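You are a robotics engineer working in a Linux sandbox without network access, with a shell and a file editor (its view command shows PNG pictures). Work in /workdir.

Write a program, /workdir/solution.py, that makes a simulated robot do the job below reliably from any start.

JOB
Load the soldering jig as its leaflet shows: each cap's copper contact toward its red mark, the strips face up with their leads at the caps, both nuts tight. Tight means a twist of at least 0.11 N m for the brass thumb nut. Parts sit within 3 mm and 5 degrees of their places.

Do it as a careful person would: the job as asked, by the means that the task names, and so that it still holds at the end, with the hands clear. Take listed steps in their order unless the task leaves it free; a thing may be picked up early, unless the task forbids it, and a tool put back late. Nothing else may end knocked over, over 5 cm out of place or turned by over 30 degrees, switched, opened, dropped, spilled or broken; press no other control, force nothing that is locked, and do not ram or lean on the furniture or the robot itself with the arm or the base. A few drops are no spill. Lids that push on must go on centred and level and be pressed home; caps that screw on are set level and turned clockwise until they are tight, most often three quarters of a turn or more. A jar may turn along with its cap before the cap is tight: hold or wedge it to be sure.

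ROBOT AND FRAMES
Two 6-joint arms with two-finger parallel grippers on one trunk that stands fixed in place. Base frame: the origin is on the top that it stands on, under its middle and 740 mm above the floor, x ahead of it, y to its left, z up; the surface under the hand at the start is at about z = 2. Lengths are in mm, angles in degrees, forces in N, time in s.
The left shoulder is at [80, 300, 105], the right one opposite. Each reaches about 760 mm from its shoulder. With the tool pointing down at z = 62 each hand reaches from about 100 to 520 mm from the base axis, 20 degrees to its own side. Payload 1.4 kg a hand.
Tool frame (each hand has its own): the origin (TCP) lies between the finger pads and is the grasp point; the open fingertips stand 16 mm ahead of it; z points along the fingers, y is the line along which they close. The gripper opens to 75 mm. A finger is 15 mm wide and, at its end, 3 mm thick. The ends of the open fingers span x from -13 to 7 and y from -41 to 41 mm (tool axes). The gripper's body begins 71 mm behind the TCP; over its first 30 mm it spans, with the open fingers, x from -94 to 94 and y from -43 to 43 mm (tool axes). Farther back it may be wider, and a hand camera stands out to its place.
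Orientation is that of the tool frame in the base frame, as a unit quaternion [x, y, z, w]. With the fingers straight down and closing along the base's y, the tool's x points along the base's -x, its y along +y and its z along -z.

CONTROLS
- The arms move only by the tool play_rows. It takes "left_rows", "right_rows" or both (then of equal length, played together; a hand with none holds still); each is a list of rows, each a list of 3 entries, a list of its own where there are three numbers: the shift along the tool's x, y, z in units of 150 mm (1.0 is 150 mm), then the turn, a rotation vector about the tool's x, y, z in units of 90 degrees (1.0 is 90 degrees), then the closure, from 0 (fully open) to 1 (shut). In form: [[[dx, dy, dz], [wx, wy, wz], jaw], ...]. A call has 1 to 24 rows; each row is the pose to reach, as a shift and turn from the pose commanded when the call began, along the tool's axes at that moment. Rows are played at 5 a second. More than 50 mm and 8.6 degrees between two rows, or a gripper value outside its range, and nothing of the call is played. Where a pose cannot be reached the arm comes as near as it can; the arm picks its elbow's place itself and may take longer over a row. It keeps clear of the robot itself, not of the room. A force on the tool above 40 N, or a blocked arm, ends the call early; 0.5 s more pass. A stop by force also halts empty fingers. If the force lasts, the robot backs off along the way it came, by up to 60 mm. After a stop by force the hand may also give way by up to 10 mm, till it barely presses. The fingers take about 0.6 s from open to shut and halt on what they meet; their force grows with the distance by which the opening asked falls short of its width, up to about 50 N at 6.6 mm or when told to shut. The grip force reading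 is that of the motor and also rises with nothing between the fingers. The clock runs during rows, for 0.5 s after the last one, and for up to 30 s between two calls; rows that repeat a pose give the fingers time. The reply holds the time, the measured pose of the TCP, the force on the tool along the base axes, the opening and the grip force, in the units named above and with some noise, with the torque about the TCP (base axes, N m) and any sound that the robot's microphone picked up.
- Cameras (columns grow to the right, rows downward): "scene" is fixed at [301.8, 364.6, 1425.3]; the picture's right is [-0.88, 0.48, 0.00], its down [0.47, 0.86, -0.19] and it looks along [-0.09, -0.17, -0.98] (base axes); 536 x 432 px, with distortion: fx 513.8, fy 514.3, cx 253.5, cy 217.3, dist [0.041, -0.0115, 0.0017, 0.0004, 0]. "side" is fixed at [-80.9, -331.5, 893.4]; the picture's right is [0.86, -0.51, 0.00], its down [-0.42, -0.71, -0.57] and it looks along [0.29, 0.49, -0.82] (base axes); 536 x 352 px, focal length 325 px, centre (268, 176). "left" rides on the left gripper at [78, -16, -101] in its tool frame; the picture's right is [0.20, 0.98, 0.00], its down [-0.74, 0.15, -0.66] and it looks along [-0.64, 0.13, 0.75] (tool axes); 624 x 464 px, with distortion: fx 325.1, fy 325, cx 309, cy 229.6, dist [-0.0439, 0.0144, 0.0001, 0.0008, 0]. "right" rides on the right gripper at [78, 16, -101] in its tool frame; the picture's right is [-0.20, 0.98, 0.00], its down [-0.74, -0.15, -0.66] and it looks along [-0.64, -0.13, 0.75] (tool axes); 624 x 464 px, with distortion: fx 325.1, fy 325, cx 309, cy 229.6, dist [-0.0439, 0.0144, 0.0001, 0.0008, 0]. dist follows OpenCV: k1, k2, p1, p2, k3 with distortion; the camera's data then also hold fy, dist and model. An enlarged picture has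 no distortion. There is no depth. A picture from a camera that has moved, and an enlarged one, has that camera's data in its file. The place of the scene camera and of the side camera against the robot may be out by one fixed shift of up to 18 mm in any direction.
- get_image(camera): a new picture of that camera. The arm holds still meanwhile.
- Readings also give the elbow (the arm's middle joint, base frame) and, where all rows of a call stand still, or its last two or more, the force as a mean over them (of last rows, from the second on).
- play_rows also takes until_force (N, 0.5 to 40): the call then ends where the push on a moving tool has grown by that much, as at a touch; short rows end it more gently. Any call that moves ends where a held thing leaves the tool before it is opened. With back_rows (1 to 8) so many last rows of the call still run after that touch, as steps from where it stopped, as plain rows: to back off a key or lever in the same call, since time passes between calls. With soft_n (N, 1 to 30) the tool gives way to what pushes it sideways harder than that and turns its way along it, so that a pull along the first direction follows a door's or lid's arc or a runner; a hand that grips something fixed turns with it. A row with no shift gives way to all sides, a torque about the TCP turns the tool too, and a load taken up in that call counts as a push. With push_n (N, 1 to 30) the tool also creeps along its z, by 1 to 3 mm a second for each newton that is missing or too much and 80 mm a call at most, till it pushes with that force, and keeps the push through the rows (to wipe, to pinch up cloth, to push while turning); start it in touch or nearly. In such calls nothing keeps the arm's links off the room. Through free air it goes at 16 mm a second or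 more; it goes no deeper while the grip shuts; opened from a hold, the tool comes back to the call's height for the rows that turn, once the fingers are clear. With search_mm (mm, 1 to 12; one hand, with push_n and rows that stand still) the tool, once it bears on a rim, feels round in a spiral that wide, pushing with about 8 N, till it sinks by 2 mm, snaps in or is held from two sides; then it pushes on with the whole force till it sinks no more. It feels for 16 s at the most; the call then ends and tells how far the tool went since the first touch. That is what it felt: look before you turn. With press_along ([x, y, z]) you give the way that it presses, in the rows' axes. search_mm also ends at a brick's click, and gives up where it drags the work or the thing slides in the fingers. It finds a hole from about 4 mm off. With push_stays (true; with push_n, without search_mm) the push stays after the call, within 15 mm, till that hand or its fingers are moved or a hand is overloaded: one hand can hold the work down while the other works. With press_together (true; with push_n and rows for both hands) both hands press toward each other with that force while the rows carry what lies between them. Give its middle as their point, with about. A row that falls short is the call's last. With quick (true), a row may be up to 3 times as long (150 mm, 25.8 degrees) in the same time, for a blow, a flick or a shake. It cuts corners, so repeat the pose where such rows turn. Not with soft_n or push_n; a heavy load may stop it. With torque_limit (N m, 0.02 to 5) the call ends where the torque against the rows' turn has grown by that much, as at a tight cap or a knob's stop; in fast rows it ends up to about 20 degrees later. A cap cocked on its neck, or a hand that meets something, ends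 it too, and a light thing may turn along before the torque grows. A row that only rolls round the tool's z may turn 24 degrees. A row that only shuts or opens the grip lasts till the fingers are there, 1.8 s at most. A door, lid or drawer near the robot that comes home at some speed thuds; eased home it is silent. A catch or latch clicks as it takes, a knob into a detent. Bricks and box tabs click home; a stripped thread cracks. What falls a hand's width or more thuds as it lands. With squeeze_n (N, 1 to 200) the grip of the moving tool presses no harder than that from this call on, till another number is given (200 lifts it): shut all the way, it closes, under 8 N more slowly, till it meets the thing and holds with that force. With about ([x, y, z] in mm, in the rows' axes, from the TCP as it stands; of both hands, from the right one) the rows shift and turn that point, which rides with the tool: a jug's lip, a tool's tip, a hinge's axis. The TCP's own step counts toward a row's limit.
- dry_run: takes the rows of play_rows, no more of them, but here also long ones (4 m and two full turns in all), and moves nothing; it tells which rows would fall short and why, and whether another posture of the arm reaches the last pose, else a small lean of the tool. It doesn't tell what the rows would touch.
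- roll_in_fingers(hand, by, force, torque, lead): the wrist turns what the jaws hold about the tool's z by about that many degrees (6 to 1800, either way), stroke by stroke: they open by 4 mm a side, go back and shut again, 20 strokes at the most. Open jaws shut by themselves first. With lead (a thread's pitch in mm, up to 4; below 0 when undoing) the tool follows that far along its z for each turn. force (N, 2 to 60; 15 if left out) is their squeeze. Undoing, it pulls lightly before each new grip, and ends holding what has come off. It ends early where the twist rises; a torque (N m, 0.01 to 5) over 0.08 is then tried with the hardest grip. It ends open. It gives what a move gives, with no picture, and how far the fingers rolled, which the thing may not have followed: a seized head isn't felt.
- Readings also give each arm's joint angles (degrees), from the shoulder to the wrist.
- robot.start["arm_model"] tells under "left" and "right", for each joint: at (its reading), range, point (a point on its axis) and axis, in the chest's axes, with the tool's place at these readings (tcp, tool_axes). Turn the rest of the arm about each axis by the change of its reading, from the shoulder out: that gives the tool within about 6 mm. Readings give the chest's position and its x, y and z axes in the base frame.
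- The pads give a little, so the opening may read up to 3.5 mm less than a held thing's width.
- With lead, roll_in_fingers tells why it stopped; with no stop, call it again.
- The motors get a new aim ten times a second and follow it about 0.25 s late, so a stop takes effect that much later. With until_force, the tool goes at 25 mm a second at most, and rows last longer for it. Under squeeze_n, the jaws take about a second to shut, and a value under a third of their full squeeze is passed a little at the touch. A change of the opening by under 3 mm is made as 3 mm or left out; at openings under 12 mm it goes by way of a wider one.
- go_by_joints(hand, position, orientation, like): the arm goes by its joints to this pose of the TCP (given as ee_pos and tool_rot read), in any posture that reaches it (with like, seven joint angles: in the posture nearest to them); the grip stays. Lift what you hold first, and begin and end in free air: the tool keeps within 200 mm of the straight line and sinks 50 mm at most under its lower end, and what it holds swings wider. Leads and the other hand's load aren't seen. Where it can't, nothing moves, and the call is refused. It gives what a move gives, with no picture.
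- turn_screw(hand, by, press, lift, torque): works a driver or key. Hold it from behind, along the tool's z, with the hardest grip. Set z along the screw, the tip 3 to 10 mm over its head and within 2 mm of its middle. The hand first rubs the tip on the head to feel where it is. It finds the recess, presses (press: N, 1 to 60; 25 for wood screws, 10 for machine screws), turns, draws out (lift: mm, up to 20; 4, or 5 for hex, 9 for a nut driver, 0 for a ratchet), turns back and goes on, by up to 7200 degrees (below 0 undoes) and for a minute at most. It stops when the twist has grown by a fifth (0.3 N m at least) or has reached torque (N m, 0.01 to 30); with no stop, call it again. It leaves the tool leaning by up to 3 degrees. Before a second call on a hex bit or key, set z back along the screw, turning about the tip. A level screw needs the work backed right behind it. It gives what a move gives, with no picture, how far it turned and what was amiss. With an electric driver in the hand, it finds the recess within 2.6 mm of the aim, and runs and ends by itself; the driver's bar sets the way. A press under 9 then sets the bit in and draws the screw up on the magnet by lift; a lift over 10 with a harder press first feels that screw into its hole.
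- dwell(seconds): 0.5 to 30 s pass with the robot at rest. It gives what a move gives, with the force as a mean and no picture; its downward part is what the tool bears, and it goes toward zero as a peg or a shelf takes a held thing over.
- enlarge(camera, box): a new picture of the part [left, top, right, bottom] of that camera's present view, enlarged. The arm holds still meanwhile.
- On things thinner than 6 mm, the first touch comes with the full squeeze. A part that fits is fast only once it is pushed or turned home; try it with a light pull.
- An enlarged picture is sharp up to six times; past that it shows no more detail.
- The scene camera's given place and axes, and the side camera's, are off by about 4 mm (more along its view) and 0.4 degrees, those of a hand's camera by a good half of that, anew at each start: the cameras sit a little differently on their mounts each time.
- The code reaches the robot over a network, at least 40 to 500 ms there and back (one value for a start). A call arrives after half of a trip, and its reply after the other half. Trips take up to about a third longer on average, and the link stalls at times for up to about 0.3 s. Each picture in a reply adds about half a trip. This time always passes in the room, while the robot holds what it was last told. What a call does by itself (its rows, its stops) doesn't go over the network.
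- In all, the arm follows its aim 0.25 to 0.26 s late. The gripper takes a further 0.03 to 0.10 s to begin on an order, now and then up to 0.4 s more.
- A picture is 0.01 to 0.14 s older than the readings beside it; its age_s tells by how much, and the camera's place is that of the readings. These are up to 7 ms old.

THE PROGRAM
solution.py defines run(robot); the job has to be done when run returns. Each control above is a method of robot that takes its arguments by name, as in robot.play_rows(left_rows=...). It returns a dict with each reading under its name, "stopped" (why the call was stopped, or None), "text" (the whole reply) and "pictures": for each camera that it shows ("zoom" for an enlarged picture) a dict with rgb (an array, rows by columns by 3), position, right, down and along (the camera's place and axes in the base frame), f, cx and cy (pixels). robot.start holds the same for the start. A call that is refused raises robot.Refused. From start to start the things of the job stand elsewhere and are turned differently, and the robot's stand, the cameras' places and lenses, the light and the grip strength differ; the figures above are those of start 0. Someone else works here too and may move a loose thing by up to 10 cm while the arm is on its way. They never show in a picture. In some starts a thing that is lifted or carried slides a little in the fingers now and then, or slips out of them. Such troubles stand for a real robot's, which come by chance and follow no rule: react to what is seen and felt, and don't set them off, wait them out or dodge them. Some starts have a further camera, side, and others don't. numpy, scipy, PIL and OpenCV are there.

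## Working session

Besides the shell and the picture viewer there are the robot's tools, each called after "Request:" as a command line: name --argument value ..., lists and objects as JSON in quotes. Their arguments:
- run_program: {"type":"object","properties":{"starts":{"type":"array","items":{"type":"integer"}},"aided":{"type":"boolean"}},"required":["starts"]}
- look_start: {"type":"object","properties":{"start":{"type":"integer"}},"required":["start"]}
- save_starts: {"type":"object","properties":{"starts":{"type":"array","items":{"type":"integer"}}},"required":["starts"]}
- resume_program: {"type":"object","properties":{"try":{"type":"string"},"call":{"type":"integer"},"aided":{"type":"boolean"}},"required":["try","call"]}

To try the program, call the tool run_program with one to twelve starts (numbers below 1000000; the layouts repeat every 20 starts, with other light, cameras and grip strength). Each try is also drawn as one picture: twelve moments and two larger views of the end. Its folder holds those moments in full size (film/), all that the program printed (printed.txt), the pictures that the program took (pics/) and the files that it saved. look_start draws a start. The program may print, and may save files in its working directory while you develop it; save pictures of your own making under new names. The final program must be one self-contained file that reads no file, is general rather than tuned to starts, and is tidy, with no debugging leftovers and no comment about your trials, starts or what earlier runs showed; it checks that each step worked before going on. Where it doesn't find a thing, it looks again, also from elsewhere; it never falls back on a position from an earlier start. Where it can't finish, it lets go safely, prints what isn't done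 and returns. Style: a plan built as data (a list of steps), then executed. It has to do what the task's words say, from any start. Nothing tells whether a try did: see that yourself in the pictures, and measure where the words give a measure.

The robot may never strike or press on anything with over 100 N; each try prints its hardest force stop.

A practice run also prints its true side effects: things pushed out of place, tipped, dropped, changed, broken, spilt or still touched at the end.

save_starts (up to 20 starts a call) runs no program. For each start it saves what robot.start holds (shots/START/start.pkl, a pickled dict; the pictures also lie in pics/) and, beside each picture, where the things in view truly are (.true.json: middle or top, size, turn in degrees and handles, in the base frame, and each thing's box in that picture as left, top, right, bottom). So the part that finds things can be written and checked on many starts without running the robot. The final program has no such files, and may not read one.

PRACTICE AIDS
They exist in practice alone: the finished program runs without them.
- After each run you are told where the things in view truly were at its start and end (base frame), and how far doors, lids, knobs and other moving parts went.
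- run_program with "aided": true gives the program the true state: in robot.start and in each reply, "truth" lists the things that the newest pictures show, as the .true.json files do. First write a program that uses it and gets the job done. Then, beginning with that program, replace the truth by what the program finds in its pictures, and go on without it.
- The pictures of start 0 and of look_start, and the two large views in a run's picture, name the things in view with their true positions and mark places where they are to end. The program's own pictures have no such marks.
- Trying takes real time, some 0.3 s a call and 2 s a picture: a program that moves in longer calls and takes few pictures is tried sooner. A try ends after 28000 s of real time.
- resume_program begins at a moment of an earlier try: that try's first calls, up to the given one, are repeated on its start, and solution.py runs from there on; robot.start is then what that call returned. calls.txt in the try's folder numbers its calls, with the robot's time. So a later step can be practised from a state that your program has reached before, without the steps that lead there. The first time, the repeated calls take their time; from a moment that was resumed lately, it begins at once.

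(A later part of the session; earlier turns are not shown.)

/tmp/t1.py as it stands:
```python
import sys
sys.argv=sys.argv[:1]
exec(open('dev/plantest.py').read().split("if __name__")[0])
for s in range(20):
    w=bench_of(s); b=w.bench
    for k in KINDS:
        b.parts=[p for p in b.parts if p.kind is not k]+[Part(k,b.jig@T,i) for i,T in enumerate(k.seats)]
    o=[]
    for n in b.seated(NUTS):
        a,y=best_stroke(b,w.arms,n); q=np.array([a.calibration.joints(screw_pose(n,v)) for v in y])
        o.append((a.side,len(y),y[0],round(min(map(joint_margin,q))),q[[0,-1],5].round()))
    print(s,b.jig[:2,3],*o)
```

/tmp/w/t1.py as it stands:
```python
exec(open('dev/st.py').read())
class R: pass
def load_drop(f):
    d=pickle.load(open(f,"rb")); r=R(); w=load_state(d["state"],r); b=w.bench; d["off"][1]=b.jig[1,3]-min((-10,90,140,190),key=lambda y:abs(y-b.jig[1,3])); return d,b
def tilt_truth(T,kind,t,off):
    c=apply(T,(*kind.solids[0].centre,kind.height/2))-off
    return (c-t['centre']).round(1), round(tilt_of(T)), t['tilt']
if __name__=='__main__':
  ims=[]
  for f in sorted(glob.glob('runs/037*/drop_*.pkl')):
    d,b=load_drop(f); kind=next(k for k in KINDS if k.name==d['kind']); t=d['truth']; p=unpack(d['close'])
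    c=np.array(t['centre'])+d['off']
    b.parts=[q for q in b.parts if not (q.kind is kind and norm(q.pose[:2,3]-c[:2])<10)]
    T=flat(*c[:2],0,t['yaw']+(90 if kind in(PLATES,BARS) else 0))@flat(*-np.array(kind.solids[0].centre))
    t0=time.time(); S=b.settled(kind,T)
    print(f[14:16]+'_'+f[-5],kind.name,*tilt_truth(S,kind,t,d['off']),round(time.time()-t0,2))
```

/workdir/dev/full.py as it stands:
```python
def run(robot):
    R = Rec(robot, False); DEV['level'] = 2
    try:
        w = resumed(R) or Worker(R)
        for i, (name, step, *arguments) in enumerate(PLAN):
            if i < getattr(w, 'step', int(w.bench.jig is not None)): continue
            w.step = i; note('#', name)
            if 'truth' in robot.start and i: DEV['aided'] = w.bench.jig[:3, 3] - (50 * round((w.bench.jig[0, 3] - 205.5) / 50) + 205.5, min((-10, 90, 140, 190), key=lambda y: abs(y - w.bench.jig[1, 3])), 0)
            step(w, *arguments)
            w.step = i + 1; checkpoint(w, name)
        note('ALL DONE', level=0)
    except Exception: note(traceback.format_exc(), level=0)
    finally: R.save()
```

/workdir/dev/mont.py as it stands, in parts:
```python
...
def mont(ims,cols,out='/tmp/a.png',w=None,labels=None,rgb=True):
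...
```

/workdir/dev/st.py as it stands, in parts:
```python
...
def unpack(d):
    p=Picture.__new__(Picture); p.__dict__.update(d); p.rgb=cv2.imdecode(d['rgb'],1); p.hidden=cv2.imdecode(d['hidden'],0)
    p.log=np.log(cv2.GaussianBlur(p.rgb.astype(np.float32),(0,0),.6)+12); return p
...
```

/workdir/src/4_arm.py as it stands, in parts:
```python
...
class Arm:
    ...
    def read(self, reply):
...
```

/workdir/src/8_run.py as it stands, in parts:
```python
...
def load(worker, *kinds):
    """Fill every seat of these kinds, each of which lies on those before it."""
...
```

```bash
cd /workdir && sed -i 's/(-10, 90, 140, 190)/(-10, 40, 90, 140, 190)/' dev/full.py dev/drops.py && sed -i 's/(-10,90,140,190)/(-10,40,90,140,190)/' /tmp/w/t1.py && cat dev/load.py && OPENBLAS_NUM_THREADS=1 python3 /tmp/w/t1.py; python3 -c "
import pickle
d=pickle.load(open('runs/037_start43/drop_3.pkl','rb')); print(d['truth'])"
```

```text
import glob,pickle,json,time,sys
for f in sorted(glob.glob('/workdir/src/[0-9]_*.py')): exec(compile(open(f).read(),f,'exec'))
exec(open("/workdir/dev/hooks.py").read()); DEV["fits"]=False; DEV["out"]="/tmp"
exec(open('/workdir/dev/mont.py').read())
np.set_printoptions(precision=2,suppress=True,linewidth=170)
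br=lambda im,g=1.6:np.clip(im*float(g),0,255).astype(np.uint8)
def read(r,h):
    T=pose(r[h+'_ee_pos']); T[:3,:3]=Rotation.from_quat(r[h+'_tool_rot']).as_matrix(); return T
40_0 cap [0.  0.  0.2] 0 0 0.03
40_1 cap [ 0.   0.  -1.3] 0 2 0.03
40_2 cap [-0.1  2.1 -0.9] 20 22 0.02
40_3 cap [0.  0.  0.2] 0 0 0.02
40_5 nut [-3.4  0.1 -1. ] 32 90 0.02
40_6 nut [ 0.   0.  -6.5] 0 90 0.02
40_7 pressure bar [0. 0. 0.] 0 0 0.08
40_8 keeper plate [-0.8  1.6  2.4] 9 14 0.15
41_0 cap [-2.   0.  -0.4] 19 25 0.02
41_1 cap [-0.1  2.1 -0.1] 20 28 0.02
41_2 cap [-0.3 -0.4 -0.2] 5 6 0.02
41_5 nut [0.  0.  0.5] 0 174 0.02
43_0 cap [0.  0.  0.2] 0 0 0.02
43_1 cap [0.  0.  0.2] 0 6 0.02
43_2 cap [-0.3 -2.  -0.5] 19 19 0.03
43_3 cap [ 0.  -0.5 -1.2] 5 6 0.03
43_5 nut [0.  0.  1.5] 0 11 0.02
43_6 nut [ 0.   0.  -0.5] 0 180 0.02
44_0 cap [0.  0.  0.2] 0 6 0.03
44_1 cap [-1.  -3.9 -2.1] 40 103 0.03
44_2 cap [-0.6 -1.7 -1. ] 17 19 0.03
44_3 cap [-1.7  0.2 -2. ] 16 18 0.03
44_4 cap [0.  0.  0.2] 0 0 0.03
44_6 nut [ 0.   0.  -0.5] 0 0 0.02
44_7 pressure bar [0. 0. 0.] 0 0 0.07
47_0 cap [-1.9 -0.1  0.2] 18 23 0.03
47_1 cap [-0.  -4.3 -2.3] 44 0 0.03
47_2 cap [ 0.4  0.  -1.3] 4 0 0.03
47_3 cap [ 0.   0.  -0.4] 0 0 0.03
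47_4 cap [ 0.5  0.  -0.4] 5 8 0.03
47_5 nut [ 0.   0.  -4.5] 0 90 0.02
47_6 nut [ 0.   0.  -0.5] 0 180 0.02
47_7 pressure bar [0. 0. 0.] 0 0 0.07
50_0 cap [0.  0.  0.2] 0 0 0.03
50_1 cap [0.  0.  0.2] 0 0 0.03
50_8 keeper plate [ 0.   0.  -5.2] 0 17 0.15
{'name': 'blue switch cap', 'centre': [255.0, 195.0, 23.0], 'size': [42.0, 42.0, 13.0], 'yaw': -179.0, 'tilt': 6, 'foot_top_z': [14.0, 32.0]}
```

```bash
cd /workdir && cat > /tmp/w/a.py <<'E'
exec(open('/tmp/w/t1.py').read().split("if __name__")[0])
ims=[]
for n in ('43/drop_3','43/drop_6','44/drop_1','47/drop_1','50/drop_8','40/drop_8'):
    d,b=load_drop(f'runs/037_start{n}.pkl'); ims.append(br(unpack(d['close']).rgb,1.3)); print(n,d['truth'],[ (t['centre'],t['tilt']) for t in d['all'] if 'cap' in t['name']])
mont(ims,3,w=520)
E
OPENBLAS_NUM_THREADS=1 python3 /tmp/w/a.py; ls runs/036_start41 runs/036_start41/pics | head -30; tail -40 runs/036_start41/calls.txt | cut -c1-100 | head -5; cat runs/036_start41/printed.txt
```

```text
43/drop_3 {'name': 'blue switch cap', 'centre': [255.0, 195.0, 23.0], 'size': [42.0, 42.0, 13.0], 'yaw': -179.0, 'tilt': 6, 'foot_top_z': [14.0, 32.0]} [([240.0, 440.0, 8.0], 0), ([192.0, 115.0, 8.0], 6), ([376.0, 306.0, 27.0], 19), ([255.0, 195.0, 23.0], 6), ([333.0, 43.0, 21.0], 176)]
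43/drop_6 {'name': 'brass thumb nut', 'centre': [348.0, 124.0, 21.0], 'size': [26.0, 26.0, 13.0], 'yaw': -162.0, 'tilt': 180, 'foot_top_z': [14.0, 27.0]} [([240.0, 440.0, 8.0], 0), ([192.0, 115.0, 8.0], 6), ([376.0, 306.0, 27.0], 19), ([255.0, 195.0, 23.0], 6), ([333.0, 43.0, 21.0], 176)]
44/drop_1 {'name': 'blue switch cap', 'centre': [284.0, 320.0, 22.0], 'size': [42.0, 42.0, 13.0], 'yaw': 147.0, 'tilt': 103, 'foot_top_z': [-7.0, 51.0]} [([143.0, 103.0, 8.0], 6), ([145.0, 517.0, 8.0], 0), ([274.0, 424.0, 8.0], 0), ([284.0, 320.0, 22.0], 103), ([369.0, 440.0, 8.0], 0)]
47/drop_1 {'name': 'blue switch cap', 'centre': [382.0, 174.0, 29.0], 'size': [42.0, 42.0, 13.0], 'yaw': -148.0, 'tilt': 0, 'foot_top_z': [23.0, 36.0]} [([251.0, 300.0, 8.0], 0), ([382.0, 174.0, 29.0], 0), ([317.0, 316.0, 8.0], 0), ([324.0, 400.0, 8.0], 0), ([199.0, -116.0, 14.0], 23)]
50/drop_8 {'name': 'keeper plate', 'centre': [163.0, 110.0, 18.0], 'size': [296.0, 58.0, 21.0], 'yaw': -92.0, 'tilt': 17, 'foot_top_z': [0.0, 37.0]} [([240.0, 390.0, 8.0], 0), ([238.0, 503.0, 8.0], 0), ([190.0, 32.0, 8.0], 5), ([423.0, 262.0, 16.0], 23), ([585.0, 380.0, 8.0], 0)]
40/drop_8 {'name': 'keeper plate', 'centre': [160.0, 192.0, 37.0], 'size': [296.0, 58.0, 21.0], 'yaw': -89.0, 'tilt': 14, 'foot_top_z': [0.0, 74.0]} [([200.0, 445.0, 8.0], 0), ([296.0, 200.0, 34.0], 0), ([299.0, 308.0, 17.0], 28), ([356.0, -10.0, 20.0], 0), ([212.0, 127.0, 29.0], 20)]
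runs/036_start41:
calls.txt
film
film.png
pics
printed.txt
solution.py

runs/036_start41/pics:
000_left.json
000_left.png
000_right.json
000_right.png
000_scene.json
000_scene.png
000_side.json
000_side.png
004_left.json
004_left.png
005_zoom.json
005_zoom.png
009_right.json
009_right.png
010_zoom.json
010_zoom.png
011_scene.json
011_scene.png
012_zoom.json
012_zoom.png
013_zoom.json
565 862.6 s get_image
566 864.0 s play_rows
567 869.5 s play_rows
568 870.8 s play_rows
569 871.7 s go_by_joints
Done: find the parts and calibrate
Done: set the caps in their pockets
Trying again: the left arm stopped: stopped in row 16 (left hand): the held thing left the tool; the commanded pose is now the measured one
Trying again: the cap is not in the fingers as it was taken
Trying again: the cap is not where it was
Trying again: the cap is not where it was
Stopped: a keeper plate was not found. Not done: lay the keeper plate on its pins; lay the strips in their slots; see that the caps still face their marks; lay the pressure bar on its studs; put the nuts on the studs; run the left nut down close to the bar; run the right nut down onto the bar; run the left nut down and tighten it; tighten the right nut; try the left nut again; draw the hands back and check the loaded jig
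```

View /tmp/a.png

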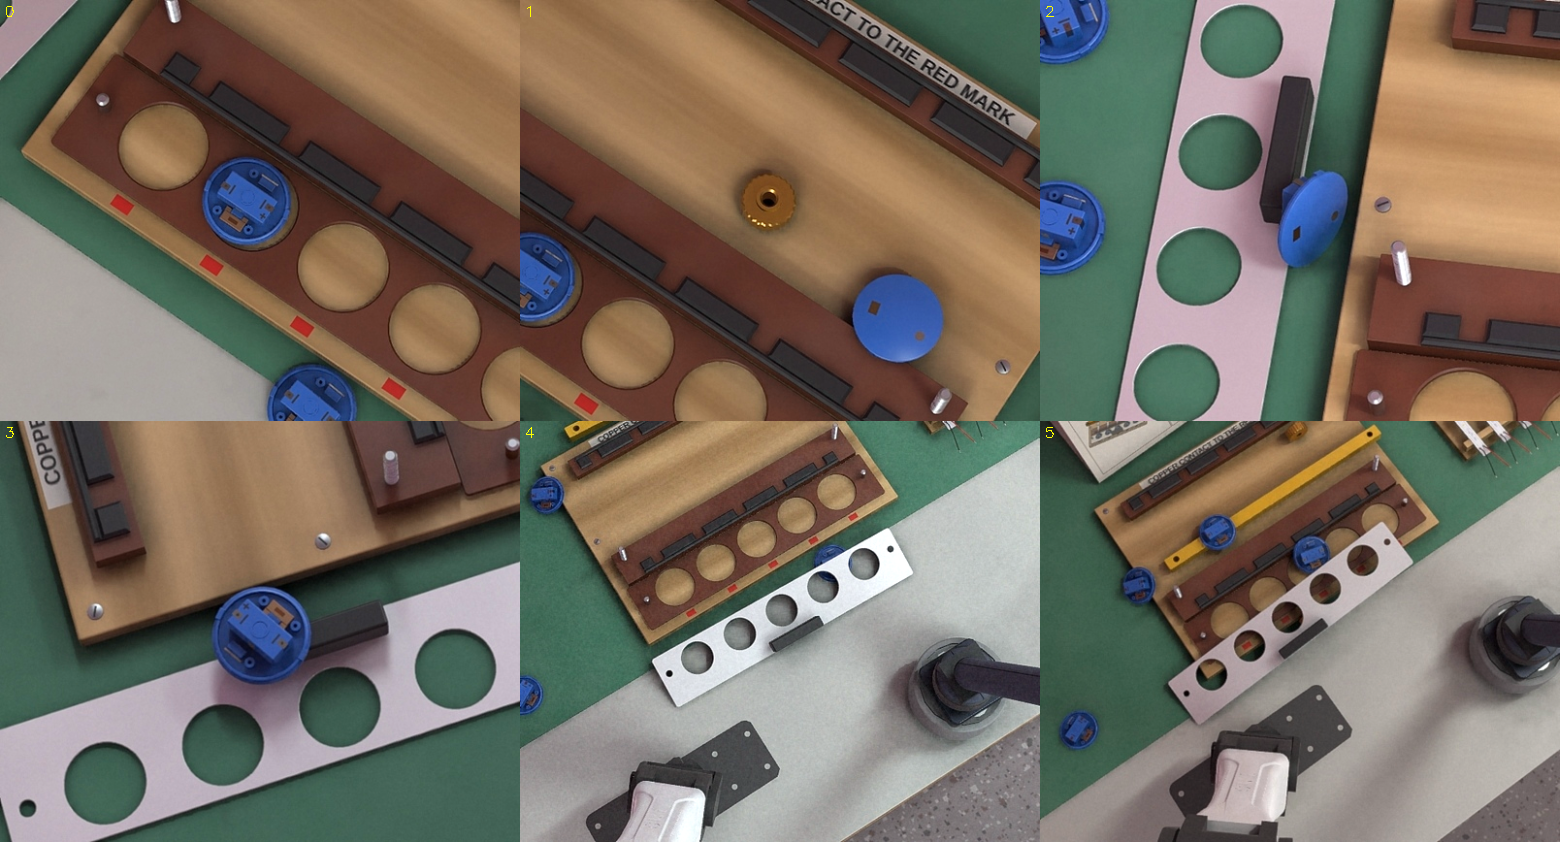

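```bash
cd /workdir && grep -n "get_image\|enlarge" runs/036_start41/calls.txt | awk '{printf "%s:%s ", $1,$4}' | cut -c1-3000 | sed 's/[0-9]*:\([0-9]*\):/\1/g; s/get_image/g/g; s/enlarge/e/g'; cat dev/pv.py; ls runs/036_start41/pics/*scene.png
```

```text
3g 4e 7g 8e 9g 10e 11e 12e 13e 14e 15e 16e 17e 18e 19e 20e 21e 22e 23e 24e 25e 26e 27e 28e 29e 30e 31e 32e 33g 37g 39g 42g 45g 47g 48g 54g 56g 59g 62g 64g 67e 68e 69e 70e 71e 72e 73e 74e 75e 76e 77e 78e 79e 80e 81e 82e 83e 84e 85e 86e 87e 88e 92g 94g 95e 103g 104e 119g 121g 122e 130g 131e 145g 147g 148e 157g 158e 170g 172g 173e 182g 183e 195g 197g 198e 206g 207e 218e 219e 220e 221e 222e 223e 224e 225e 226e 227e 228e 229e 230e 231e 232e 233e 234e 235e 236e 237e 238e 239e 240e 241e 242e 243e 244e 245e 246e 247e 248e 249e 250e 251e 252e 253e 254e 255e 256e 257e 258e 259e 260e 261e 265g 267g 279e 280e 281e 282e 283e 284e 285e 286e 287e 288e 289e 290e 291e 292e 293e 294e 295e 296e 297e 298e 299e 300e 301e 302e 303e 304e 309g 311g 312e 320g 321e 337g 338e 357e 358e 359e 360e 361e 362e 363e 364e 365e 366e 367e 368e 369e 370e 371e 372e 373e 374e 375e 376e 377e 378e 379e 380e 385g 387ge
"""pv.py RUN lo hi [cols] [w] [cam]: montage of a try's pictures -> /tmp/a.png"""
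import sys,glob,cv2,numpy as np
run,lo,hi=sys.argv[1],int(sys.argv[2]),int(sys.argv[3]); cols=int(sys.argv[4]) if len(sys.argv)>4 else 5; w=int(sys.argv[5]) if len(sys.argv)>5 else 320
cam=sys.argv[6] if len(sys.argv)>6 else ''
fs=[f for f in sorted(glob.glob(f'/workdir/runs/{run}/pics/*{cam}.png'),key=lambda f:int(f.split('/')[-1].split('_')[0])) if lo<=int(f.split('/')[-1].split('_')[0])<=hi]
ims=[]
for f in fs:
    im=cv2.imread(f); im=np.clip(im*min(2,110/im.mean()),0,255).astype(np.uint8); im=cv2.resize(im,(w,int(w*.78)),interpolation=cv2.INTER_AREA); cv2.putText(im,f.split('/')[-1][:-4],(3,14),0,.5,(0,255,255),1); ims.append(im)
while len(ims)%cols: ims.append(ims[0]*0)
cv2.imwrite('/tmp/a.png',np.vstack([np.hstack(ims[i:i+cols]) for i in range(0,len(ims),cols)])); print(len(fs))
runs/036_start41/pics/000_scene.png
runs/036_start41/pics/011_scene.png
```

```bash
cd /workdir && sed -n '268,282p' runs/036_start41/calls.txt | cut -c1-150; python3 dev/pv.py 036_start41 279 306 7 230 zoom
```

```text
268 438.6 s play_rows
269 441.6 s play_rows
270 443.9 s play_rows
271 446.2 s play_rows
272 447.9 s play_rows
273 451.9 s play_rows
274 453.2 s play_rows
275 455.5 s play_rows
276 456.4 s go_by_joints
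277 461.9 s play_rows
278 463.8 s play_rows
279 464.0 s enlarge
280 464.3 s enlarge
281 464.7 s enlarge
282 465.2 s enlarge
20
```

View /tmp/a.png

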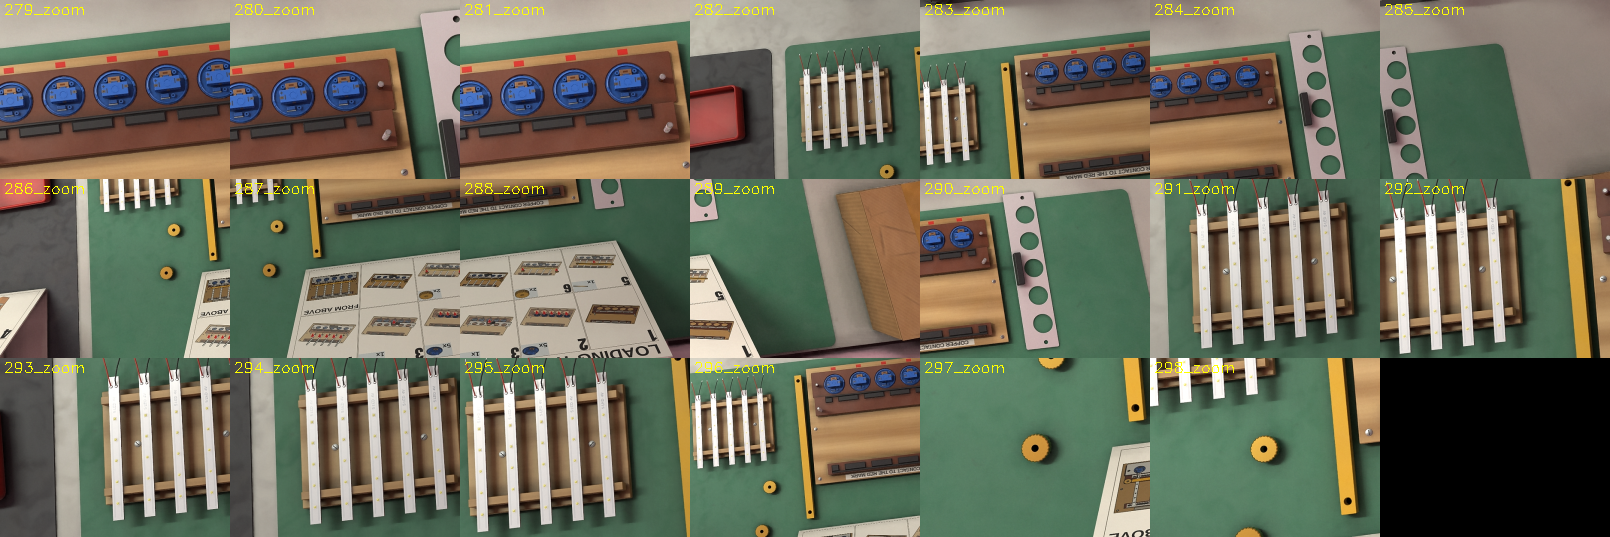

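```bash
cd /workdir && python3 dev/pv.py 036_start41 300 345 6 270 zoom; ls runs/036_start41/pics | grep png | awk -F_ '$1>=296 && $1<=360' | tr '\n' ' '
```

```text
26
296_zoom.png 297_zoom.png 298_zoom.png 302_left.png 304_left.png 317_zoom.png 318_zoom.png 319_zoom.png 320_zoom.png 322_zoom.png 323_zoom.png 324_zoom.png 325_zoom.png 326_zoom.png 327_zoom.png 328_zoom.png 329_zoom.png 330_zoom.png 331_zoom.png 332_zoom.png 333_zoom.png 334_zoom.png 335_zoom.png 336_zoom.png 337_zoom.png 338_zoom.png 339_zoom.png 340_zoom.png 341_zoom.png 342_zoom.png 343_zoom.png 348_left.png 350_left.png 351_zoom.png 360_left.png 
```

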